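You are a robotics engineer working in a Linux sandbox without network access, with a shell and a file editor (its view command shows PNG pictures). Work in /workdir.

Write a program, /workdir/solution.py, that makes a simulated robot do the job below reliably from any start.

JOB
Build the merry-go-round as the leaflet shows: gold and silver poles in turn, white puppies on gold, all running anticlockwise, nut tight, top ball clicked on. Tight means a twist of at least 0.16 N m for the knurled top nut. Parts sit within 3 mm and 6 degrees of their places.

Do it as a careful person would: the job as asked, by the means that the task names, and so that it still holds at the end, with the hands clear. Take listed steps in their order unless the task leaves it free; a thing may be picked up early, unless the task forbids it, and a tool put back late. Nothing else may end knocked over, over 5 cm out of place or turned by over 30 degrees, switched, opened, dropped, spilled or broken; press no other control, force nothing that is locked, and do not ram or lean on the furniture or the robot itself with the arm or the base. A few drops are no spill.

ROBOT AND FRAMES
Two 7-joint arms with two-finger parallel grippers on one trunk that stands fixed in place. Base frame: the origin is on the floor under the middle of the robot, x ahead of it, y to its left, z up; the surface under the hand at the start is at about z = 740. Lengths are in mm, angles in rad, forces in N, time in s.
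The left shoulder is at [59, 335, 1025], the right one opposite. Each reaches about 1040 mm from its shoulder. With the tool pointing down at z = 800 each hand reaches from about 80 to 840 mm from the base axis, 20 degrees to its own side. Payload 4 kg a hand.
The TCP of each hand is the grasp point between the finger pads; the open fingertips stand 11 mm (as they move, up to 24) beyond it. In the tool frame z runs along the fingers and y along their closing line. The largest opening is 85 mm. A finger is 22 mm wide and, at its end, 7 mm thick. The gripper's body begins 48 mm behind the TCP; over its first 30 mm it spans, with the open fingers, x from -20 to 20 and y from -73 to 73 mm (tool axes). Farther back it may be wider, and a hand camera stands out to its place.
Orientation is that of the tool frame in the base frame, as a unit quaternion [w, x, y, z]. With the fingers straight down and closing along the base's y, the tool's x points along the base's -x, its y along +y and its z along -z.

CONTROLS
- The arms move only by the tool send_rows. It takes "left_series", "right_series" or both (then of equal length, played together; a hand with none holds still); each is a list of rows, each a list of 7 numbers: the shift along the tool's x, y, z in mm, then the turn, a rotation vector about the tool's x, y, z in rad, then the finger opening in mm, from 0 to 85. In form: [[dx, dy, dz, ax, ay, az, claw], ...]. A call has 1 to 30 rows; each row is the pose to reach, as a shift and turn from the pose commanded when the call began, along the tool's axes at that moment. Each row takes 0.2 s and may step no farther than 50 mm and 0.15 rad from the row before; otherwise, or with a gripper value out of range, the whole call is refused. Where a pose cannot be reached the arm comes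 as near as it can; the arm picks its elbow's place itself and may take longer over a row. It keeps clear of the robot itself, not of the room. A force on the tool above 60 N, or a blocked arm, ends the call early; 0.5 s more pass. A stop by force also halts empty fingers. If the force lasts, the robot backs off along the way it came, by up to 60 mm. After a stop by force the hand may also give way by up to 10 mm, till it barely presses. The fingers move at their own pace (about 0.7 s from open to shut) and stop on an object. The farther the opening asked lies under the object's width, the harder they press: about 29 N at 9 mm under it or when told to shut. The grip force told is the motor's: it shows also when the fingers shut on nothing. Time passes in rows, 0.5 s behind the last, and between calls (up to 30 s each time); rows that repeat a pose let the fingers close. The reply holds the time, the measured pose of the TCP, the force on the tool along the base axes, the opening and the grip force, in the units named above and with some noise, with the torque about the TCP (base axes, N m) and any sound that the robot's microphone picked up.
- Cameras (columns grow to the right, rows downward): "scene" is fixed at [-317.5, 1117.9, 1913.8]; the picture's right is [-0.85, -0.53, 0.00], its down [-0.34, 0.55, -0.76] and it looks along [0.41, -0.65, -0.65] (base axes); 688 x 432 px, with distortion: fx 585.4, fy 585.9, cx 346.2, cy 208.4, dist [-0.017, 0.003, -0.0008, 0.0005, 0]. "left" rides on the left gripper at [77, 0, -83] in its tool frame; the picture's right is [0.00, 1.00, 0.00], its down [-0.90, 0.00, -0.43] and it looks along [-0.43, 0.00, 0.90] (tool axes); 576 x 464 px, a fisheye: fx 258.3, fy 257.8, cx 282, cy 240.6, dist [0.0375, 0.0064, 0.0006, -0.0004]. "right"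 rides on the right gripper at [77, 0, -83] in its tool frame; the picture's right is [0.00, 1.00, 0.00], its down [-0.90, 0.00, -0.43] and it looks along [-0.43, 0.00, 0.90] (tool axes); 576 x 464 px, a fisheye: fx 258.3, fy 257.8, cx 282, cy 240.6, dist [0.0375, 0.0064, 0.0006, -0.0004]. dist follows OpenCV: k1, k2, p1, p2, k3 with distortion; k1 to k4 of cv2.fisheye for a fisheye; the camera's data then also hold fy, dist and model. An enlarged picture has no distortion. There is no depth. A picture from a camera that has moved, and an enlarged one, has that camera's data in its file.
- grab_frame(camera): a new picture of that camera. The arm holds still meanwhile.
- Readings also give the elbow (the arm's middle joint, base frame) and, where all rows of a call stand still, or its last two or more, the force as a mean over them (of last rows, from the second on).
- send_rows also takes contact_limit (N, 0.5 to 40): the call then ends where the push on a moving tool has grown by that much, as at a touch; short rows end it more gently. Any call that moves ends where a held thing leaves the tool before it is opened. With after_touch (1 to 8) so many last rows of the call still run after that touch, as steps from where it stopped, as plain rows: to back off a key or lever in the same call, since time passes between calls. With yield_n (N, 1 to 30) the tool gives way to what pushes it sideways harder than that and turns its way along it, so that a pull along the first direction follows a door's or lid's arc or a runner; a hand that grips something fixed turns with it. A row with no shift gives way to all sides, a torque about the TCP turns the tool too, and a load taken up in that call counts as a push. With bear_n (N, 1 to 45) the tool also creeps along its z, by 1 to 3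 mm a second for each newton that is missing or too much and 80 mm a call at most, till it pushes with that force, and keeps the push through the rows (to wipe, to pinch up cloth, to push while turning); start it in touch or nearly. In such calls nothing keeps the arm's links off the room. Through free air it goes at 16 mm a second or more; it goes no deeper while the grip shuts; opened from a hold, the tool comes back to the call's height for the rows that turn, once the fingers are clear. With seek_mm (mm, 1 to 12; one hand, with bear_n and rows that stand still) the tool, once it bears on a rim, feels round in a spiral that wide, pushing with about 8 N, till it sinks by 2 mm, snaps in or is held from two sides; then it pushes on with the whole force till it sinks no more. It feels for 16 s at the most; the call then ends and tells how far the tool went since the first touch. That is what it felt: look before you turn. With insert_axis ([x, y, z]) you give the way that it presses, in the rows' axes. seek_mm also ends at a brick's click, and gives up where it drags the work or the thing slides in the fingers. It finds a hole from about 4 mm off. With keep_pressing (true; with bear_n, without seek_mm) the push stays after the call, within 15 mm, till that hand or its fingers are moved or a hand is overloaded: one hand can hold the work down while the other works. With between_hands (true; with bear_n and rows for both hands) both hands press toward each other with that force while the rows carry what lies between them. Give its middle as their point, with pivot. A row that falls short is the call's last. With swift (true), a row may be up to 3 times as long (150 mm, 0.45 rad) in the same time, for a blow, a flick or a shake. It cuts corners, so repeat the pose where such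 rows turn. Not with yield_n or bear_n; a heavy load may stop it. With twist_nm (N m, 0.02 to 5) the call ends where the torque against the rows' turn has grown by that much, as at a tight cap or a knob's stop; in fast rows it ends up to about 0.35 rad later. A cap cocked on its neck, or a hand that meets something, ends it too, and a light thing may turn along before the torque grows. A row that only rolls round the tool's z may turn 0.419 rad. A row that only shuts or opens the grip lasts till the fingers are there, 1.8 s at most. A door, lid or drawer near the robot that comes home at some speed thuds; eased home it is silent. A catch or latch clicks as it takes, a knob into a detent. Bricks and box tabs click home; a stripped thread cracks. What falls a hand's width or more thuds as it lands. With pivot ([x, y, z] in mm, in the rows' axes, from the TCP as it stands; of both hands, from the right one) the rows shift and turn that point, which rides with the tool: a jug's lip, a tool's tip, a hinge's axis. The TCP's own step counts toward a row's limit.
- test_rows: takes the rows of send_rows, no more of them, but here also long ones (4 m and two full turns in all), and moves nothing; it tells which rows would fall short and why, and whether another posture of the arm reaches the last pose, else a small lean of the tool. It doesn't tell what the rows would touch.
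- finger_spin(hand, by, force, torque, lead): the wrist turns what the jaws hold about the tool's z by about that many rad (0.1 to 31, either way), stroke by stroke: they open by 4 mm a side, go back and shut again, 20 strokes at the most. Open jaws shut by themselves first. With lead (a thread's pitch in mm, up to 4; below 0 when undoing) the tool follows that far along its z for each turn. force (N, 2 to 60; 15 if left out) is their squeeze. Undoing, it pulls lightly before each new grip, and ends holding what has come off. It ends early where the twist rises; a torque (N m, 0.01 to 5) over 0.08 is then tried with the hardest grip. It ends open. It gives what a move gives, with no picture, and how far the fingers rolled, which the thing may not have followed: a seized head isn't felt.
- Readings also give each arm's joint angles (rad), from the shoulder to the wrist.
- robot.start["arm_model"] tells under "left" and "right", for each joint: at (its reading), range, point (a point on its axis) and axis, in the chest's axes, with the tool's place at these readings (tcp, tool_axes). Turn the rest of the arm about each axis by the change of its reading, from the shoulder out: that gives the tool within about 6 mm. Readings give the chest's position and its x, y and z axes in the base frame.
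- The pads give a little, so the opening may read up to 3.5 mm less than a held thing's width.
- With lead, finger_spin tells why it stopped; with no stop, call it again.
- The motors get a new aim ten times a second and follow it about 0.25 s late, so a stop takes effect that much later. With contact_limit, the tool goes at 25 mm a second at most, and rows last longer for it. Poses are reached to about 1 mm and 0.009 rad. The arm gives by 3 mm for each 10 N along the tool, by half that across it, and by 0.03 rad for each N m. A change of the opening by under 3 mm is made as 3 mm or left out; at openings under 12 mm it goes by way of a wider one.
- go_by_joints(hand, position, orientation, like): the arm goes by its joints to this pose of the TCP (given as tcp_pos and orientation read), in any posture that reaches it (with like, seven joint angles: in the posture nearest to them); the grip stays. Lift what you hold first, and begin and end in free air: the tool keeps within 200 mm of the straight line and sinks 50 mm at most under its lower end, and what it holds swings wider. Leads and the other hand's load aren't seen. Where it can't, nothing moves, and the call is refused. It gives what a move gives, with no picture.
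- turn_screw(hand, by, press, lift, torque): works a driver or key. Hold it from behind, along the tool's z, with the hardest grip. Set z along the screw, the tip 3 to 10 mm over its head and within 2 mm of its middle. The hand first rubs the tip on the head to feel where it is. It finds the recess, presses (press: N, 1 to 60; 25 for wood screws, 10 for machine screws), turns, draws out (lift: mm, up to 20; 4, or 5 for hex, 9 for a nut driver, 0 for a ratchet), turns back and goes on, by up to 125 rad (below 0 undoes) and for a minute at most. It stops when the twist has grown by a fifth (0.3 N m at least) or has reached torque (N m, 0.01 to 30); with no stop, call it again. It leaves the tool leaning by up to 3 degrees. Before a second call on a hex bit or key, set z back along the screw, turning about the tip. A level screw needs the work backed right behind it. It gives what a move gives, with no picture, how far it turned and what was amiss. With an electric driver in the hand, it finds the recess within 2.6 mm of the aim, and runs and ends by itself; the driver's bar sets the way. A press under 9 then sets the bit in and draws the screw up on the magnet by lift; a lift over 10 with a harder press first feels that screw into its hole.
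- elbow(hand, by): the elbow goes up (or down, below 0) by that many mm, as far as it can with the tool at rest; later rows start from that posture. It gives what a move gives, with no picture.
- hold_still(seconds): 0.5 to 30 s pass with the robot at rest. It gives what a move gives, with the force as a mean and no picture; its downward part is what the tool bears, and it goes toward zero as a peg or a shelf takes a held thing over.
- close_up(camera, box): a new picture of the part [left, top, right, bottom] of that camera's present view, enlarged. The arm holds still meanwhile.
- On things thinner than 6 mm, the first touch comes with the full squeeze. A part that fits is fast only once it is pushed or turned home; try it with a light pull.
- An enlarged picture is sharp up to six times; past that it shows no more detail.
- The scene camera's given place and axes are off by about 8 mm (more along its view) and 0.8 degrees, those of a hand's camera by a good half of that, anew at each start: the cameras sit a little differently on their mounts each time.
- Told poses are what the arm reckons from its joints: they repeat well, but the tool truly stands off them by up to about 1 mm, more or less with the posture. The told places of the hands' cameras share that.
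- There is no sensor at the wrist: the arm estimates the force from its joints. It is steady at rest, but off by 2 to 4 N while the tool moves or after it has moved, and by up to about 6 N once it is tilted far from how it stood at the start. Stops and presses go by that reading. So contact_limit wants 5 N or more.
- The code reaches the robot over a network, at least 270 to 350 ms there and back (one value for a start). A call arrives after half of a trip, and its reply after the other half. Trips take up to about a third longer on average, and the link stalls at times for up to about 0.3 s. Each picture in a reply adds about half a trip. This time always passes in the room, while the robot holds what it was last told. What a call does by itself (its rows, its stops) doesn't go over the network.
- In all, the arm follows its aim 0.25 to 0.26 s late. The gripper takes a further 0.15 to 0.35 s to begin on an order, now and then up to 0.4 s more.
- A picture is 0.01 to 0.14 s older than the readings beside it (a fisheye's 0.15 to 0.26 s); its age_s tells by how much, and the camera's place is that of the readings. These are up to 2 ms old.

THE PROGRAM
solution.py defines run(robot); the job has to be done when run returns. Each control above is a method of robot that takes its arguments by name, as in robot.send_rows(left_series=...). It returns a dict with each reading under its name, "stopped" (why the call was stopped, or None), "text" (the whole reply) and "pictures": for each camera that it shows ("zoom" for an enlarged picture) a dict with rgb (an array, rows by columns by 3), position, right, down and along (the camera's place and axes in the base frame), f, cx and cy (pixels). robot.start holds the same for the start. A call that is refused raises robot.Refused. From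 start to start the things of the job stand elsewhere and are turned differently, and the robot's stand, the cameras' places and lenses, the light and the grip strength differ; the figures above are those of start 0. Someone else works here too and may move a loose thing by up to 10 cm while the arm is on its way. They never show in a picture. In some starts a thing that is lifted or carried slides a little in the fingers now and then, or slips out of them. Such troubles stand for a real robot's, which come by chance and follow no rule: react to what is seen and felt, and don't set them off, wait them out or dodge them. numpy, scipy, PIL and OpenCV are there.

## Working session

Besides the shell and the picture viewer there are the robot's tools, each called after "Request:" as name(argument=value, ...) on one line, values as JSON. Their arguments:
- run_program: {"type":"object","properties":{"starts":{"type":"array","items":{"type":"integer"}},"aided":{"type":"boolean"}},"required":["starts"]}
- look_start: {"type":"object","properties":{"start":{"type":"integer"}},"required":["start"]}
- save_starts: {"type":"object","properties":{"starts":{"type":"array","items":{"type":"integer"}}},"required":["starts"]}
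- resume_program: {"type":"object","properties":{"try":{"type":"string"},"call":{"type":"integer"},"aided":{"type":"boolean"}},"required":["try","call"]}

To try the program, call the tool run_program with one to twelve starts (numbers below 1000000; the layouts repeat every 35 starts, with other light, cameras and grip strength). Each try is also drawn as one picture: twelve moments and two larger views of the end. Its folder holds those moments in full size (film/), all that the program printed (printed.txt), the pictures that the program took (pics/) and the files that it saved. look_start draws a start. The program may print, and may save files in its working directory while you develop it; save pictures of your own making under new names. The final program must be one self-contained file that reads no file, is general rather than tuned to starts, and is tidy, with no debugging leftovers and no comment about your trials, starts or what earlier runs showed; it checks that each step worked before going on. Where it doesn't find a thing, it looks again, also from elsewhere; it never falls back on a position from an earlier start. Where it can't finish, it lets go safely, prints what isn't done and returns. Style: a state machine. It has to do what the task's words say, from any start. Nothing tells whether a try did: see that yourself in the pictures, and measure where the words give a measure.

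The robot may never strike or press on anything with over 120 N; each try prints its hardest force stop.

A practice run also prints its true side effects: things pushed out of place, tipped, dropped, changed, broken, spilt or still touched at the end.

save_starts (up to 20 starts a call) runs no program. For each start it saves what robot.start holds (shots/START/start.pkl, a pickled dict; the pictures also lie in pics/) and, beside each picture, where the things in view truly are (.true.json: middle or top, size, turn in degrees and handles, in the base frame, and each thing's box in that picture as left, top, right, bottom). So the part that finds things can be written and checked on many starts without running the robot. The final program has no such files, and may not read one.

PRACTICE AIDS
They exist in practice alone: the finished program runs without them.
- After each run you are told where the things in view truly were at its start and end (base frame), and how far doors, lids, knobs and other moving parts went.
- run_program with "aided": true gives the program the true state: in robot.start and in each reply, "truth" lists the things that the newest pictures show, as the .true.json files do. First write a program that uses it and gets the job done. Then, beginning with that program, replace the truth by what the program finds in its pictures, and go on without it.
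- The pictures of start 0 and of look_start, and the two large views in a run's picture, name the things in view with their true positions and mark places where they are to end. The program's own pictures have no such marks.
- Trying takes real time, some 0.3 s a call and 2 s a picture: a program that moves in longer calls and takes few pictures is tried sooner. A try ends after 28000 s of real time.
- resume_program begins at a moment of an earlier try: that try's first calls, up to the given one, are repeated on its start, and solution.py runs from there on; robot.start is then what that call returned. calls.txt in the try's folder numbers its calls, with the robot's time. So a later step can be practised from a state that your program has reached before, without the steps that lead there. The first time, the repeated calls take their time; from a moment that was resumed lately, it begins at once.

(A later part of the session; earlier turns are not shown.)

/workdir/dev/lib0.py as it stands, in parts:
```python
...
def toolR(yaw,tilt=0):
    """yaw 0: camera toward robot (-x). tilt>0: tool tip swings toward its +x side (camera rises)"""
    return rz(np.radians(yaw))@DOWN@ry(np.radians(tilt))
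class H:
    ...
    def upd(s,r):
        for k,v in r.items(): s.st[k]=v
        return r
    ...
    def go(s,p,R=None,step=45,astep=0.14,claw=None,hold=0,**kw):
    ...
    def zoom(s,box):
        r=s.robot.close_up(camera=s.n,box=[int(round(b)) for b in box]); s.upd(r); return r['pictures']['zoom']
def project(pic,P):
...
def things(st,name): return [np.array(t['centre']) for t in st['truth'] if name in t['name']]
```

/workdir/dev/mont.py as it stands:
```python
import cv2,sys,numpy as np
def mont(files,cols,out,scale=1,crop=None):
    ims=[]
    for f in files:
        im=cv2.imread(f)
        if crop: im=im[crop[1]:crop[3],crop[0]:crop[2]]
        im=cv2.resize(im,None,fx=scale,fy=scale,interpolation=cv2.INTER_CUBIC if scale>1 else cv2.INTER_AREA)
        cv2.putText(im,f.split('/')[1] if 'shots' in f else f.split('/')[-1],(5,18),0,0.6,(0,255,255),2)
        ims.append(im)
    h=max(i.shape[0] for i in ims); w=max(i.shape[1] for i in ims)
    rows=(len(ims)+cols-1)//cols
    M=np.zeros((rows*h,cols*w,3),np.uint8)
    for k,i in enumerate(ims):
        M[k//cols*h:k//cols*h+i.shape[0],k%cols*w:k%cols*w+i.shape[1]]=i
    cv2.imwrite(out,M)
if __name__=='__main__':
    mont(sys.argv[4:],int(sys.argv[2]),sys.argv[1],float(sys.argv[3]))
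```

View /workdir/dev/m1.png

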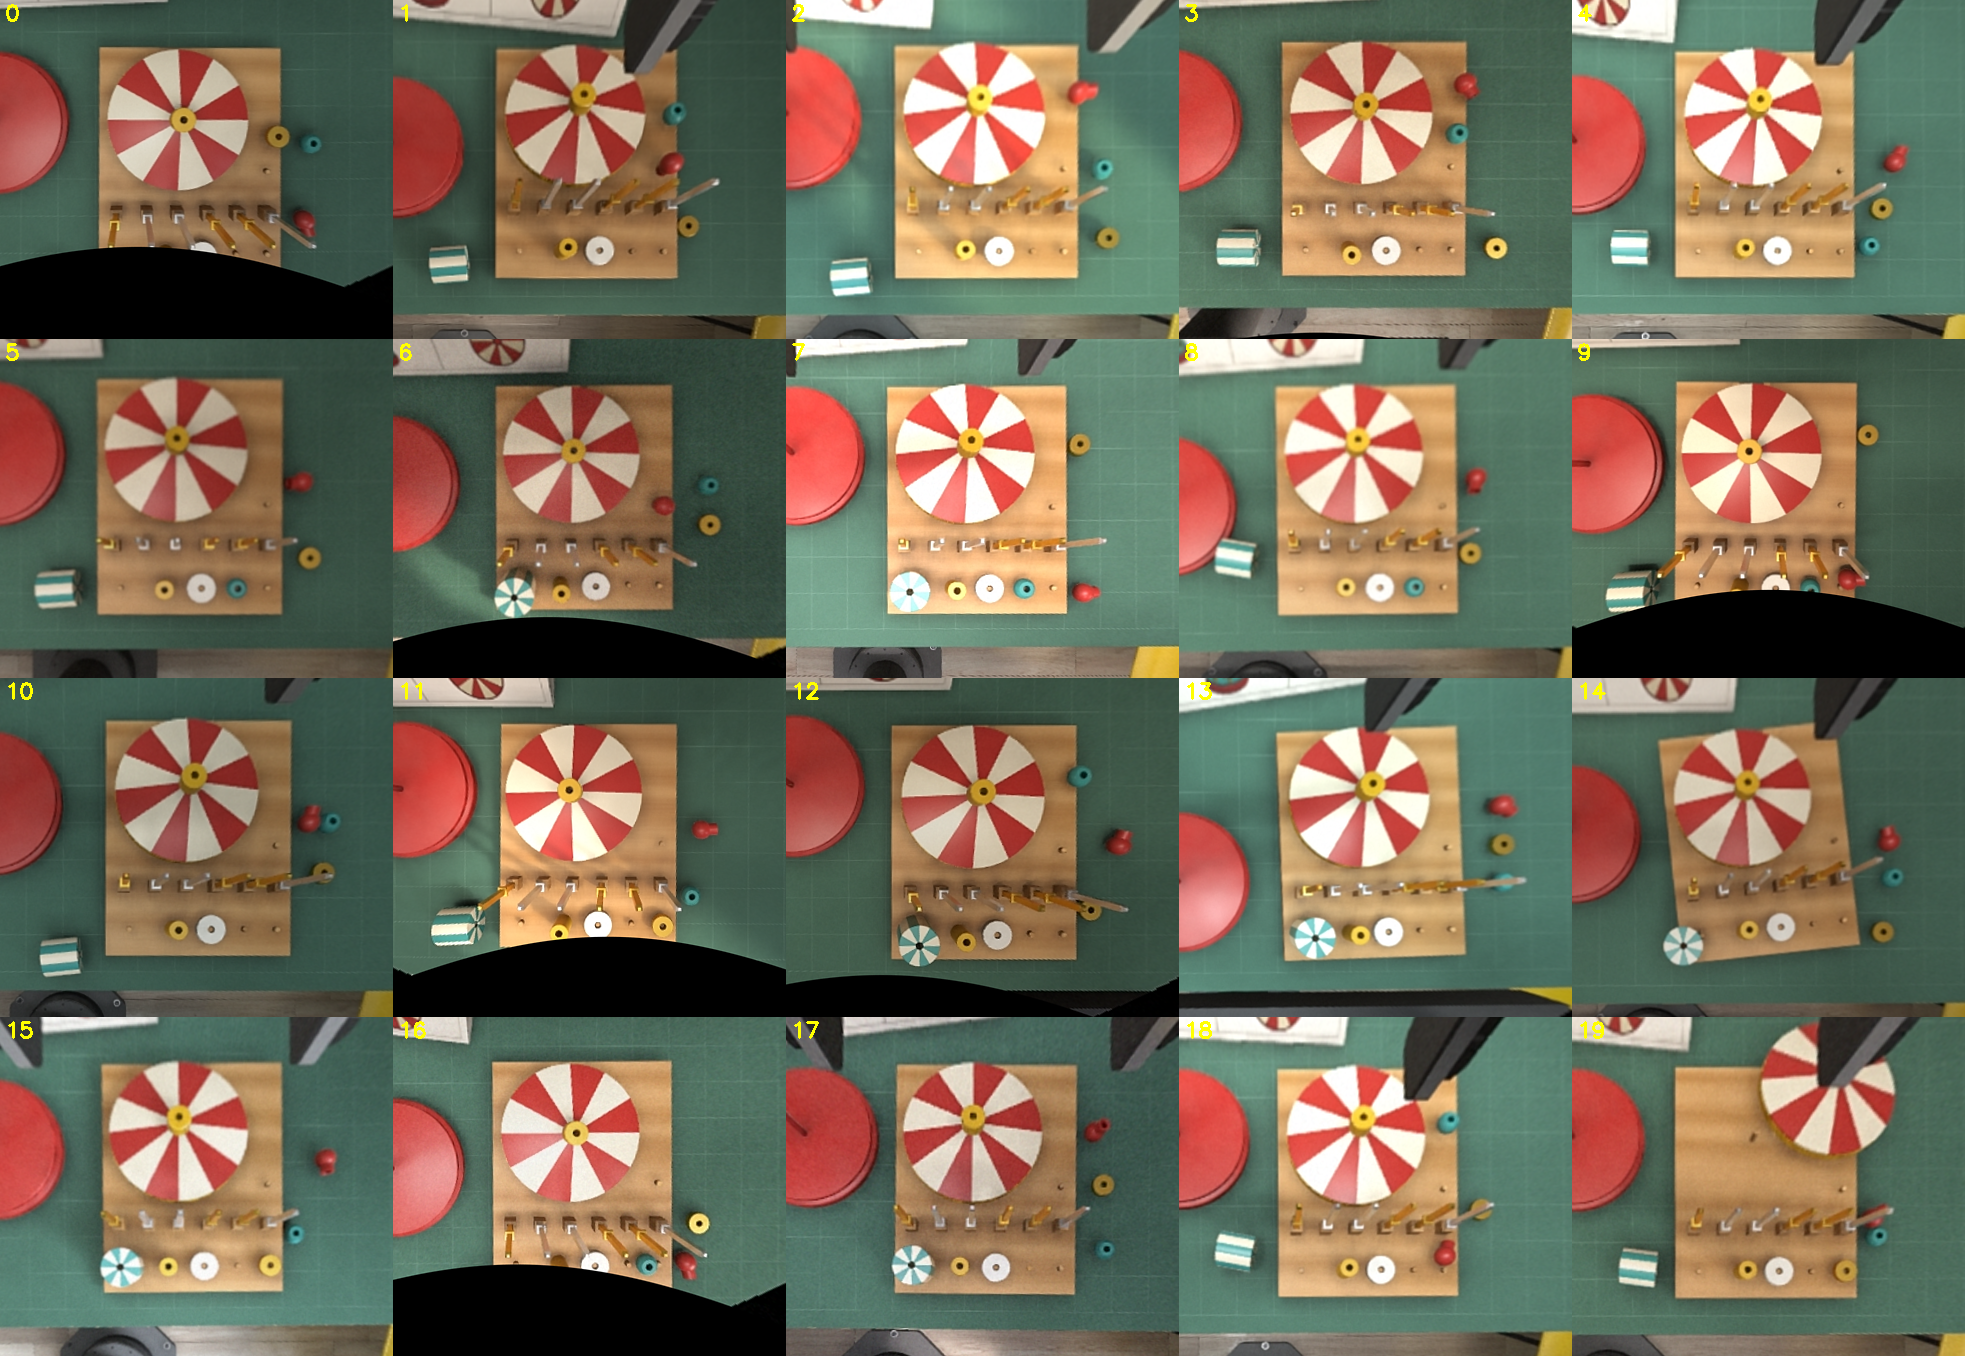

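View /workdir/dev/m2.png

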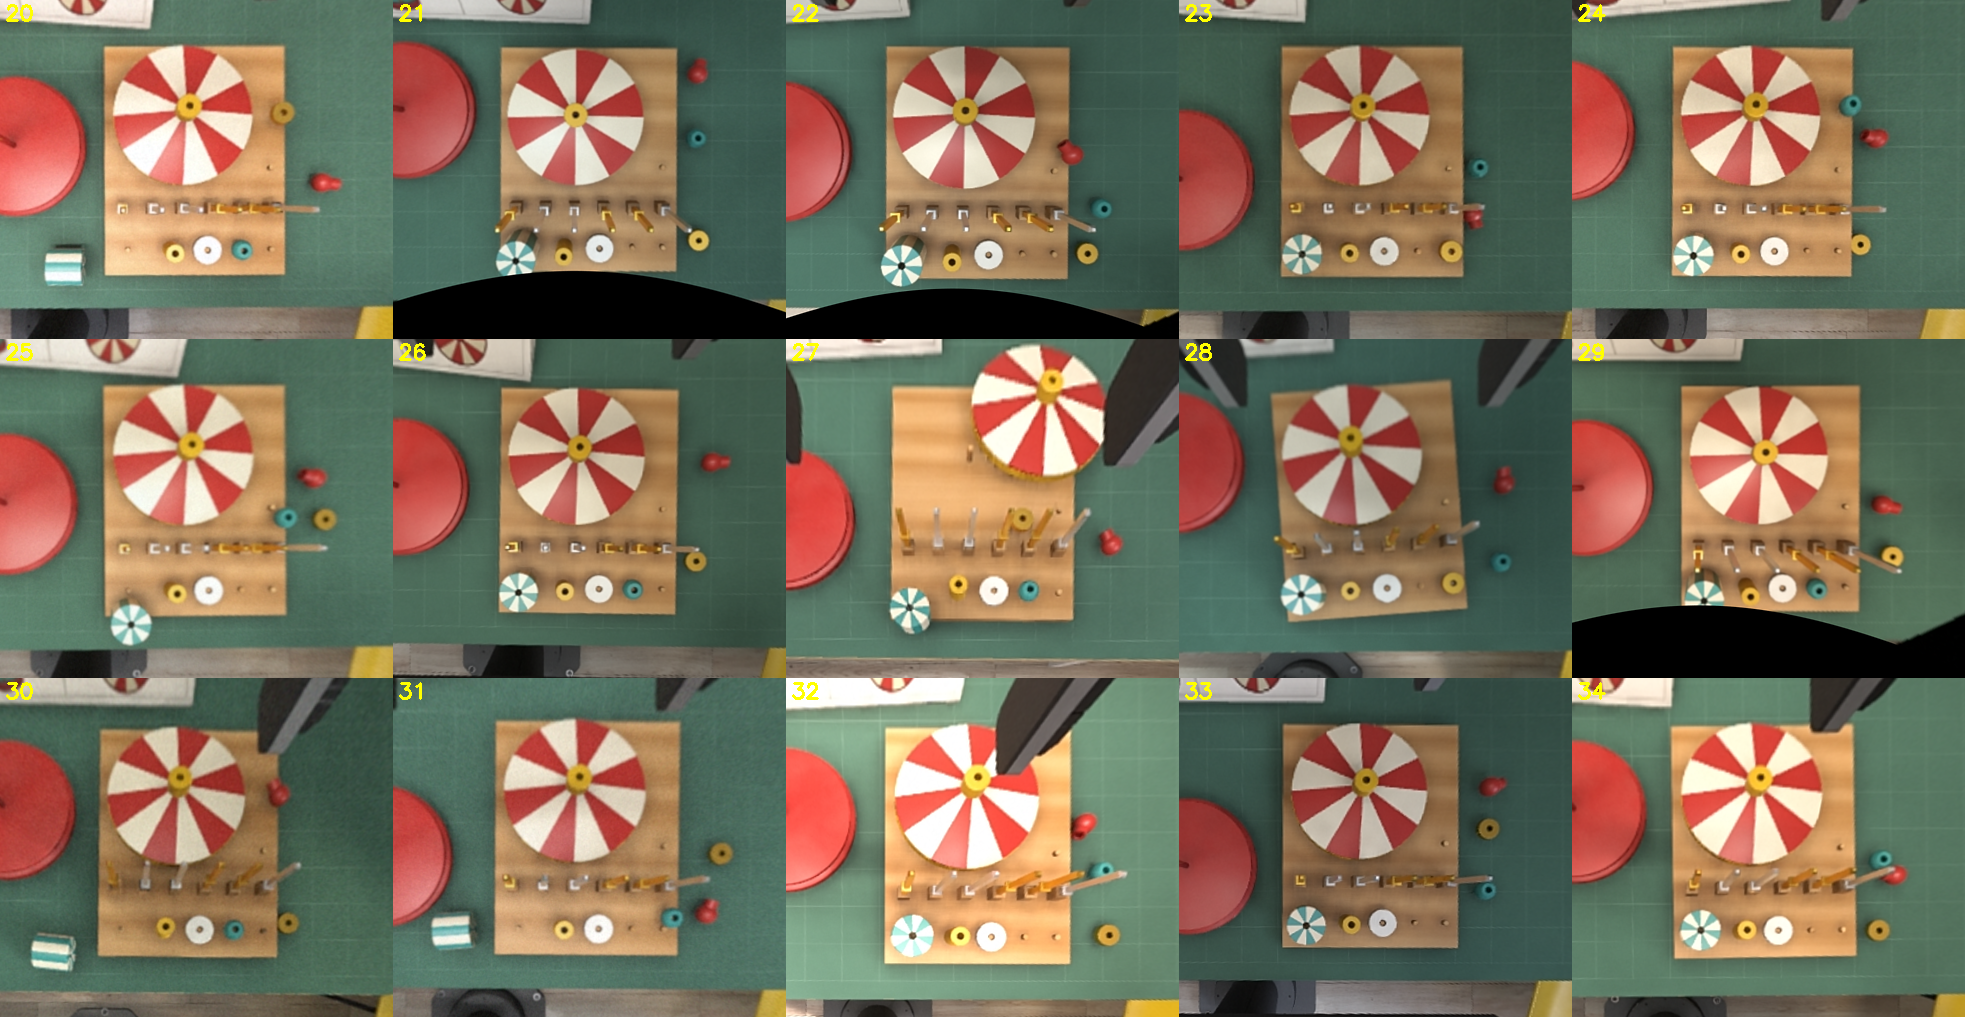

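```bash
cd /workdir; cat >> dev/lib0.py <<'E'
MOUNT=np.array([77.,0,-83]); A=np.radians(25.5)
CAMAX=np.array([[0,1,0],[-np.cos(A),0,-np.sin(A)],[-np.sin(A),0,np.cos(A)]])
def fisheye_at(h):
    p=dict(h.robot.start['pictures'][h.n]); R=h.R
    p['position']=h.p+R@MOUNT; p['right'],p['down'],p['along']=(R@CAMAX.T).T
    return p
LOG=[]
def look(h,P,half,tag=''):
    h.upd(h.robot.hold_still(seconds=0.5))
    f=fisheye_at(h); u=project(f,P)[0]; s=max(48,half*258/np.linalg.norm(f['position']-np.array(P)))
    u=np.clip(u,[s,s],[576-s,464-s])
    pic=h.zoom([u[0]-s,u[1]-s,u[0]+s,u[1]+s])
    LOG.append(dict(hand=h.n,tag=tag,pic=pic,p=h.p,R=h.R,q=h.st[h.n+'_joint angles'],w=h.st[h.n+'_width'],truth=h.st.get('truth')))
    return pic
def save(): pickle.dump(LOG,open('log.pkl','wb'))
def aim(P,yaw,tilt,dist,off=(0,0)):
    """tool pose so the camera sees P at dist, at image angles off (deg right, down)"""
    R=toolR(yaw,tilt); d=np.array([np.tan(np.radians(off[0])),np.tan(np.radians(off[1])),1]); d/=np.linalg.norm(d)
    cam=np.array(P)-dist*(R@CAMAX.T@d)
    return cam-R@MOUNT,R
E
cat > solution.py <<'E'
import sys; sys.path.insert(0,'/workdir/dev')
from lib0 import *
def run(robot):
    st=dict(robot.start); R=H(robot,'right',st); L=H(robot,'left',st)
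    base=things(st,'base')[0]; tt=things(st,'turntable')[0]; ring=things(st,'ring')[0]
    R.go(R.p+[0,0,1080-R.p[2]]); L.go(L.p+[0,0,1080-L.p[2]])
    for h,P,half in ((R,ring,70),(L,tt,110)):
        h.go([P[0],P[1],1080],toolR(0))
        for yaw,tilt,dist,off in [(0,0,380,(0,-15)),(0,0,260,(0,-15)),(0,-20,280,(0,-15)),(0,20,260,(0,0)),(0,0,290,(25,-15)),(0,0,290,(-25,-15)),(-60,0,260,(0,-15)),(-120,0,260,(0,-15)),(-180,0,260,(0,-15)),(-240,0,260,(0,-15)),(-300,0,260,(0,-15))]:
            p,Q=aim(P,yaw,tilt,dist,off)
            r=h.go(p,Q)
            look(h,P,half,tag=(yaw,tilt,dist,off))
            pic=LOG[-1]['pic']
            print(yaw,tilt,np.round(p),np.round(h.p-p,1),np.round(h.R.T@(pic['position']-h.p),2),np.round(h.R.T@pic['along'],4),np.round(h.R.T@pic['right'],4),h.st[h.n+'_joint angles'],r['stopped'])
        h.go(h.p+[0,0,100],toolR(-180)); h.go(h.p,toolR(-90)); h.go([P[0],P[1],1080],toolR(0))
    print(robot.hold_still(seconds=0.5)['text'])
    print(robot.test_rows(right_series=[[0,0,100,0,0,0,85],[0,0,100,0,0,-2.,85],[0,0,900,0,0,-2.,85]]))
    print(robot.test_rows(right_series=[[0,0,100,0,0,0,85],[0,0,100,0,0,2.,85],[0,0,100,0,0,4.,85]]))
    save()
E
```

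```text
(no output)
```

Request:
run_program(starts=[7,5], aided=true)

```text
start 7: the program ran to its end; ended at 111 s after 79 calls; force stops 0; side effects: none; picture: runs/005_start7/film.png
truly, at the start (base frame, mm): round red base middle [596.0, 51.0, 847.0], turned -168.0 degrees; white bearing ring middle [419.0, -204.0, 762.0], turned -90.0 degrees; teal turntable middle [593.0, 310.0, 772.0], turned -90.0 degrees; gold pole middle [473.0, -95.0, 806.0], turned -90.0 degrees; white wooden puppy middle [467.0, 387.0, 777.0], turned -90.0 degrees; silver pole middle [473.0, -133.0, 806.0], turned -90.0 degrees; brown wooden puppy middle [467.0, 309.0, 777.0], turned -90.0 degrees; gold pole middle [473.0, -209.0, 806.0], turned -90.0 degrees; white wooden puppy middle [467.0, 231.0, 777.0], turned -90.0 degrees; silver pole middle [473.0, -171.0, 806.0], turned -90.0 degrees; brown wooden puppy middle [415.0, 387.0, 777.0], turned -90.0 degrees; gold pole middle [473.0, -247.0, 806.0], turned -90.0 degrees; white wooden puppy middle [415.0, 309.0, 777.0], turned -90.0 degrees; silver pole middle [473.0, -285.0, 806.0], turned -90.0 degrees; brown wooden puppy middle [415.0, 231.0, 777.0], turned -90.0 degrees; striped drum middle [419.0, -102.0, 780.0], turned -90.0 degrees
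truly, at the end (base frame, mm): round red base middle [596.0, 51.0, 847.0], turned -168.0 degrees; white bearing ring middle [419.0, -204.0, 762.0], turned -90.0 degrees; teal turntable middle [593.0, 310.0, 772.0], turned -90.0 degrees; gold pole middle [473.0, -95.0, 806.0], turned -90.0 degrees; white wooden puppy middle [467.0, 387.0, 777.0], turned -90.0 degrees; silver pole middle [473.0, -133.0, 806.0], turned -90.0 degrees; brown wooden puppy middle [467.0, 309.0, 777.0], turned -90.0 degrees; gold pole middle [473.0, -209.0, 806.0], turned -90.0 degrees; white wooden puppy middle [467.0, 231.0, 777.0], turned -90.0 degrees; silver pole middle [473.0, -171.0, 806.0], turned -90.0 degrees; brown wooden puppy middle [415.0, 387.0, 777.0], turned -90.0 degrees; gold pole middle [473.0, -247.0, 806.0], turned -90.0 degrees; white wooden puppy middle [415.0, 309.0, 777.0], turned -90.0 degrees; silver pole middle [473.0, -285.0, 806.0], turned -90.0 degrees; brown wooden puppy middle [415.0, 231.0, 777.0], turned -90.0 degrees; striped drum middle [419.0, -102.0, 780.0], turned -90.0 degrees
], 'yaw': -90.0, 'tilt': 0, 'foot_top_z': [758.0, 802.0]}], 'pictures': {}}
{'stopped': None, 'text': 'every row is in reach', 'every row is in reach': '', 'truth': [{'name': 'round red base', 'centre': [596.0, 51.0, 847.0], 'size': [184.0, 184.0, 214.0], 'yaw': -168.0, 'tilt': 0, 'foot_top_z': [740.0, 954.0]}, {'name': 'white bearing ring', 'centre': [419.0, -204.0, 762.0], 'size': [36.0, 36.0, 9.0], 'yaw': -90.0, 'tilt': 0, 'foot_top_z': [758.0, 767.0]}, {'name': 'teal turntable', 'centre': [593.0, 310.0, 772.0], 'size': [172.0, 172.0, 27.0], 'yaw': -90.0, 'tilt': 0, 'foot_top_z': [758.0, 785.0]}, {'name': 'gold pole', 'centre': [473.0, -95.0, 806.0], 'size': [11.0, 11.0, 96.0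], 'yaw': -90.0, 'tilt': 0, 'foot_top_z': [758.0, 854.0]}, {'name': 'white wooden puppy', 'centre': [467.0, 387.0, 777.0], 'size': [55.0, 12.0, 39.0], 'yaw': -90.0, 'tilt': 0, 'foot_top_z': [758.0, 797.0]}, {'name': 'silver pole', 'centre': [473.0, -133.0, 806.0], 'size': [11.0, 11.0, 96.0], 'yaw': -90.0, 'tilt': 0, 'foot_top_z': [758.0, 854.0]}, {'name': 'brown wooden puppy', 'centre': [467.0, 309.0, 777.0], 'size': [55.0, 12.0, 39.0], 'yaw': -90.0, 'tilt': 0, 'foot_top_z': [758.0, 797.0]}, {'name': 'gold pole', 'centre': [473.0, -209.0, 806.0], 'size': [11.0, 11.0, 96.0], 'yaw': -90.0, 'tilt': 0, 'foot_top_z': [758.0, 854.0]}, {'name': 'white wooden puppy', 'centre': [467.0, 231.0, 777.0], 'size': [55.0, 12.0, 39.0], 'yaw': -90.0, 'tilt': 0, 'foot_top_z': [758.0, 797.0]}, {'name': 'silver pole', 'centre': [473.0, -171.0, 806.0], 'size': [11.0, 11.0, 96.0], 'yaw': -90.0, 'tilt': 0, 'foot_top_z': [758.0, 854.0]}, {'name': 'brown wooden puppy', 'centre': [415.0, 387.0, 777.0], 'size': [55.0, 12.0, 39.0], 'yaw': -90.0, 'tilt': 0, 'foot_top_z': [758.0, 797.0]}, {'name': 'gold pole', 'centre': [473.0, -247.0, 806.0], 'size': [11.0, 11.0, 96.0], 'yaw': -90.0, 'tilt': 0, 'foot_top_z': [758.0, 854.0]}, {'name': 'white wooden puppy', 'centre': [415.0, 309.0, 777.0], 'size': [55.0, 12.0, 39.0], 'yaw': -90.0, 'tilt': 0, 'foot_top_z': [758.0, 797.0]}, {'name': 'silver pole', 'centre': [473.0, -285.0, 806.0], 'size': [11.0, 11.0, 96.0], 'yaw': -90.0, 'tilt': 0, 'foot_top_z': [758.0, 854.0]}, {'name': 'brown wooden puppy', 'centre': [415.0, 231.0, 777.0], 'size': [55.0, 12.0, 39.0], 'yaw': -90.0, 'tilt': 0, 'foot_top_z': [758.0, 797.0]}, {'name': 'striped drum', 'centre': [419.0, -102.0, 780.0], 'size': [46.0, 46.0, 44.0], 'yaw': -90.0, 'tilt': 0, 'foot_top_z': [758.0, 802.0]}], 'pictures':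 {}}

start 5: the program ran to its end; ended at 108 s after 79 calls; force stops 0; side effects: none; picture: runs/005_start5/film.png
truly, at the start (base frame, mm): round red base middle [541.0, -37.0, 847.0], turned 100.0 degrees; white bearing ring middle [369.0, -304.0, 762.0], turned -90.0 degrees; teal turntable middle [543.0, 210.0, 772.0], turned -90.0 degrees; gold pole middle [423.0, -195.0, 806.0], turned -90.0 degrees; white wooden puppy middle [417.0, 287.0, 777.0], turned -90.0 degrees; silver pole middle [423.0, -233.0, 806.0], turned -90.0 degrees; brown wooden puppy middle [417.0, 209.0, 777.0], turned -90.0 degrees; gold pole middle [423.0, -309.0, 806.0], turned -90.0 degrees; white wooden puppy middle [417.0, 131.0, 777.0], turned -90.0 degrees; silver pole middle [423.0, -271.0, 806.0], turned -90.0 degrees; brown wooden puppy middle [365.0, 287.0, 777.0], turned -90.0 degrees; gold pole middle [423.0, -347.0, 806.0], turned -90.0 degrees; white wooden puppy middle [365.0, 209.0, 777.0], turned -90.0 degrees; silver pole middle [423.0, -385.0, 806.0], turned -90.0 degrees; brown wooden puppy middle [365.0, 131.0, 777.0], turned -90.0 degrees; striped drum middle [368.0, -126.0, 763.0], turned -176.0 degrees
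truly, at the end (base frame, mm): round red base middle [541.0, -37.0, 847.0], turned 100.0 degrees; white bearing ring middle [369.0, -304.0, 762.0], turned -90.0 degrees; teal turntable middle [543.0, 210.0, 772.0], turned -90.0 degrees; gold pole middle [423.0, -195.0, 806.0], turned -90.0 degrees; white wooden puppy middle [417.0, 287.0, 777.0], turned -90.0 degrees; silver pole middle [423.0, -233.0, 806.0], turned -90.0 degrees; brown wooden puppy middle [417.0, 209.0, 777.0], turned -90.0 degrees; gold pole middle [423.0, -309.0, 806.0], turned -90.0 degrees; white wooden puppy middle [417.0, 131.0, 777.0], turned -90.0 degrees; silver pole middle [423.0, -271.0, 806.0], turned -90.0 degrees; brown wooden puppy middle [365.0, 287.0, 777.0], turned -90.0 degrees; gold pole middle [423.0, -347.0, 806.0], turned -90.0 degrees; white wooden puppy middle [365.0, 209.0, 777.0], turned -90.0 degrees; silver pole middle [423.0, -385.0, 806.0], turned -90.0 degrees; brown wooden puppy middle [365.0, 131.0, 777.0], turned -90.0 degrees; striped drum middle [368.0, -126.0, 763.0], turned -176.0 degrees
aw': -176.0, 'tilt': 90, 'foot_top_z': [736.0, 790.0]}], 'pictures': {}}
{'stopped': None, 'text': 'every row is in reach', 'every row is in reach': '', 'truth': [{'name': 'round red base', 'centre': [541.0, -37.0, 847.0], 'size': [184.0, 184.0, 214.0], 'yaw': 100.0, 'tilt': 0, 'foot_top_z': [740.0, 954.0]}, {'name': 'white bearing ring', 'centre': [369.0, -304.0, 762.0], 'size': [36.0, 36.0, 9.0], 'yaw': -90.0, 'tilt': 0, 'foot_top_z': [758.0, 767.0]}, {'name': 'teal turntable', 'centre': [543.0, 210.0, 772.0], 'size': [172.0, 172.0, 27.0], 'yaw': -90.0, 'tilt': 0, 'foot_top_z': [758.0, 785.0]}, {'name': 'gold pole', 'centre': [423.0, -195.0, 806.0], 'size': [11.0, 11.0, 96.0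], 'yaw': -90.0, 'tilt': 0, 'foot_top_z': [758.0, 854.0]}, {'name': 'white wooden puppy', 'centre': [417.0, 287.0, 777.0], 'size': [55.0, 12.0, 39.0], 'yaw': -90.0, 'tilt': 0, 'foot_top_z': [758.0, 797.0]}, {'name': 'silver pole', 'centre': [423.0, -233.0, 806.0], 'size': [11.0, 11.0, 96.0], 'yaw': -90.0, 'tilt': 0, 'foot_top_z': [758.0, 854.0]}, {'name': 'brown wooden puppy', 'centre': [417.0, 209.0, 777.0], 'size': [55.0, 12.0, 39.0], 'yaw': -90.0, 'tilt': 0, 'foot_top_z': [758.0, 797.0]}, {'name': 'gold pole', 'centre': [423.0, -309.0, 806.0], 'size': [11.0, 11.0, 96.0], 'yaw': -90.0, 'tilt': 0, 'foot_top_z': [758.0, 854.0]}, {'name': 'white wooden puppy', 'centre': [417.0, 131.0, 777.0], 'size': [55.0, 12.0, 39.0], 'yaw': -90.0, 'tilt': 0, 'foot_top_z': [758.0, 797.0]}, {'name': 'silver pole', 'centre': [423.0, -271.0, 806.0], 'size': [11.0, 11.0, 96.0], 'yaw': -90.0, 'tilt': 0, 'foot_top_z': [758.0, 854.0]}, {'name': 'brown wooden puppy', 'centre': [365.0, 287.0, 777.0], 'size': [55.0, 12.0, 39.0], 'yaw': -90.0, 'tilt': 0, 'foot_top_z': [758.0, 797.0]}, {'name': 'gold pole', 'centre': [423.0, -347.0, 806.0], 'size': [11.0, 11.0, 96.0], 'yaw': -90.0, 'tilt': 0, 'foot_top_z': [758.0, 854.0]}, {'name': 'white wooden puppy', 'centre': [365.0, 209.0, 777.0], 'size': [55.0, 12.0, 39.0], 'yaw': -90.0, 'tilt': 0, 'foot_top_z': [758.0, 797.0]}, {'name': 'silver pole', 'centre': [423.0, -385.0, 806.0], 'size': [11.0, 11.0, 96.0], 'yaw': -90.0, 'tilt': 0, 'foot_top_z': [758.0, 854.0]}, {'name': 'brown wooden puppy', 'centre': [365.0, 131.0, 777.0], 'size': [55.0, 12.0, 39.0], 'yaw': -90.0, 'tilt': 0, 'foot_top_z': [758.0, 797.0]}, {'name': 'striped drum', 'centre': [368.0, -126.0, 763.0], 'size': [46.0, 46.0, 44.0], 'yaw': -176.0, 'tilt': 90, 'foot_top_z': [736.0, 790.0]}], 'pictures':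 {}}
```

```bash
cd /workdir; head -22 runs/005_start7/printed.txt | cut -c1-200; grep -a "^{'stopped'" runs/005_start7/printed.txt | cut -c1-600 | sed 's/truth.*//'; python3 dev/mont.py dev/m1.png 6 0.5 runs/005_start7/pics/*_zoom.png
```

```text
0 0 [ 427. -204. 1053.] [0.7 0.2 0.7] [ 77.4    0.75 -82.2 ] [-4.308e-01 -4.000e-04  9.025e-01] [-1.7e-03  1.0e+00 -4.0e-04] [-0.188, 0.26, -0.668, 1.593, 0.166, 1.344, 2.642] None
0 0 [ 449. -204.  935.] [-0.9  0.  -0.1] [ 77.4    0.35 -82.1 ] [-4.306e-01  1.000e-04  9.026e-01] [-1.2e-03  1.0e+00 -7.0e-04] [-0.134, 0.429, -0.618, 1.791, 0.29, 1.012, 2.548] None
0 -20 [ 378. -204.  952.] [ 0.5 -0.4  0. ] [ 77.51   0.72 -82.56] [-4.307e-01  3.000e-04  9.025e-01] [-2.e-04  1.e+00 -5.e-04] [-0.103, 0.044, -0.649, 2.238, 0.37, 0.6, 2.316] None
0 20 [ 438. -204.  916.] [-0.6  0.6  0.1] [ 76.75   0.68 -82.04] [-4.306e-01  5.000e-04  9.026e-01] [-0.0019  1.     -0.0015] [-0.106, 0.668, -0.597, 1.532, 0.211, 1.36, 2.62] None
0 0 [ 448. -323.  939.] [ 0.8 -0.   0.4] [ 77.46   0.64 -81.68] [-0.4321  0.0013  0.9018] [ 3.0e-04  1.0e+00 -1.3e-03] [-0.428, 0.38, -0.595, 1.836, 0.25, 1.007, 2.873] None
0 0 [448. -85. 939.] [-0.4  0.1 -0.3] [ 77.24   0.87 -82.26] [-4.303e-01 -7.000e-04  9.027e-01] [-1.1e-03  1.0e+00  3.0e-04] [0.168, 0.534, -0.611, 1.613, 0.34, 1.103, 2.272] None
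-60 0 [ 434. -230.  935.] [ 0.5 -0.2 -0.8] [ 77.58  -0.1  -82.66] [-0.4282  0.0016  0.9036] [-0.0011  1.     -0.0024] [-0.026, 0.342, -0.37, 1.862, 0.147, 0.96, 1.689] None
-120 0 [ 404. -230.  935.] [ 0.3 -0.1  0.3] [ 76.96  -0.94 -82.47] [-4.292e-01  4.000e-04  9.033e-01] [-3.000e-04  9.999e-01 -6.000e-04] [0.141, 0.262, -0.169, 1.951, 0.054, 0.93, 0.71] None
-180 0 [ 389. -204.  935.] [-0.4  0.8  0.1] [ 76.2  -0.3 -82.2] [-4.301e-01 -2.000e-04  9.028e-01] [6.e-04 1.e+00 5.e-04] [0.36, 0.243, -0.005, 1.972, 0.002, 0.925, -0.368] None
-240 0 [ 404. -178.  935.] [ 0.3 -0.6  0.5] [ 76.12   0.21 -82.03] [-0.4306 -0.0012  0.9025] [3.0e-04 1.0e+00 1.5e-03] [0.546, 0.29, 0.175, 1.908, -0.063, 0.949, -1.388] None
-300 0 [ 434. -178.  935.] [-0.3 -0.1 -0.1] [ 76.68   0.41 -82.18] [-0.4314  0.0019  0.9021] [-3.0e-04  1.0e+00 -2.1e-03] [0.712, 0.358, 0.438, 1.834, -0.176, 0.986, -2.295] None
0 0 [ 601.  310. 1063.] [-0.8 -0.2 -0.1] [ 77.47  -1.   -83.41] [-4.305e-01 -2.000e-04  9.026e-01] [-4.e-04  1.e+00  0.e+00] [0.328, 0.597, 0.602, 1.051, -0.325, 1.578, -2.958] None
0 0 [623. 310. 945.] [-0.4  0.  -0. ] [ 77.37  -1.27 -82.94] [-0.4309  0.0014  0.9024] [-0.0012  1.     -0.0021] [0.325, 0.719, 0.572, 1.223, -0.38, 1.306, -2.908] None
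0 -20 [552. 310. 962.] [ 0.3 -0.5 -0.4] [ 77.26  -1.16 -83.52] [-0.4301  0.0022  0.9028] [-7.0e-04  1.0e+00 -2.7e-03] [0.679, 0.372, 0.841, 1.88, -0.475, 0.702, -2.742] None
0 20 [612. 310. 926.] [-0.1  0.8  0.4] [ 77.48  -1.12 -83.17] [-4.307e-01  9.000e-04  9.025e-01] [-4.0e-04  1.0e+00 -1.1e-03] [0.239, 1.011, 0.684, 0.766, -0.497, 1.838, -2.923] None
0 0 [622. 191. 949.] [ 0.5 -0.3 -0.1] [ 77.67  -1.06 -83.35] [-4.303e-01 -6.000e-04  9.026e-01] [-1.5e-03  1.0e+00  1.0e-04] [0.586, 0.787, 0.738, 1.14, -0.503, 1.389, -3.06] None
0 0 [622. 429. 949.] [ 0.9  0.2 -0.2] [ 77.46  -0.93 -83.44] [-4.311e-01  8.000e-04  9.023e-01] [-0.001   1.     -0.0012] [0.173, 0.766, 0.728, 1.178, -0.49, 1.368, -2.628] None
-60 0 [608. 284. 945.] [ 0.7 -0.3  0.1] [ 76.49  -0.84 -83.03] [-4.302e-01  7.000e-04  9.027e-01] [-0.0023  1.     -0.0019] [0.342, 0.672, 0.487, 1.283, -0.312, 1.257, -1.948] None
-120 0 [578. 284. 945.] [-0.3 -0.1 -0.7] [ 7.568e+01 -4.000e-02 -8.348e+01] [-0.4288 -0.      0.9033] [1.3e-03 1.0e+00 7.0e-04] [0.225, 0.581, 0.234, 1.401, -0.14, 1.173, -1.019] None
-180 0 [563. 310. 945.] [0.1 0.4 0.4] [ 76.17   1.23 -83.05] [-0.4311 -0.0019  0.9022] [-0.0013  1.      0.0015] [0.028, 0.545, -0.017, 1.456, 0.012, 1.141, -0.045] None
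-240 0 [578. 336. 945.] [ 0.4 -0.6  0.4] [ 77.2    1.04 -83.02] [-0.4306 -0.0012  0.9026] [2.0e-04 1.0e+00 1.4e-03] [-0.166, 0.597, -0.265, 1.389, 0.166, 1.178, 0.929] None
-300 0 [608. 336. 945.] [-0.2  0.3 -0.3] [ 7.803e+01 -3.000e-02 -8.320e+01] [-4.305e-01 -7.000e-04  9.026e-01] [-4.e-04  1.e+00  6.e-04] [-0.283, 0.702, -0.513, 1.264, 0.339, 1.26, 1.861] None
{'stopped': None, 'text': 'right hand would fall short: row 2, 3 (row 2: joint 6, 7 at its end (1 is at the shoulder); short by 2.0 mm and 0.436 rad; another posture of the arm reaches the last pose)', 'right hand would fall short': 'row 2, 3 (row 2: joint 6, 7 at its end (1 is at the shoulder); short by 2.0 mm and 0.436 rad; another posture of the arm reaches the last pose)', '
{'stopped': None, 'text': 'every row is in reach', 'every row is in reach': '', '
```

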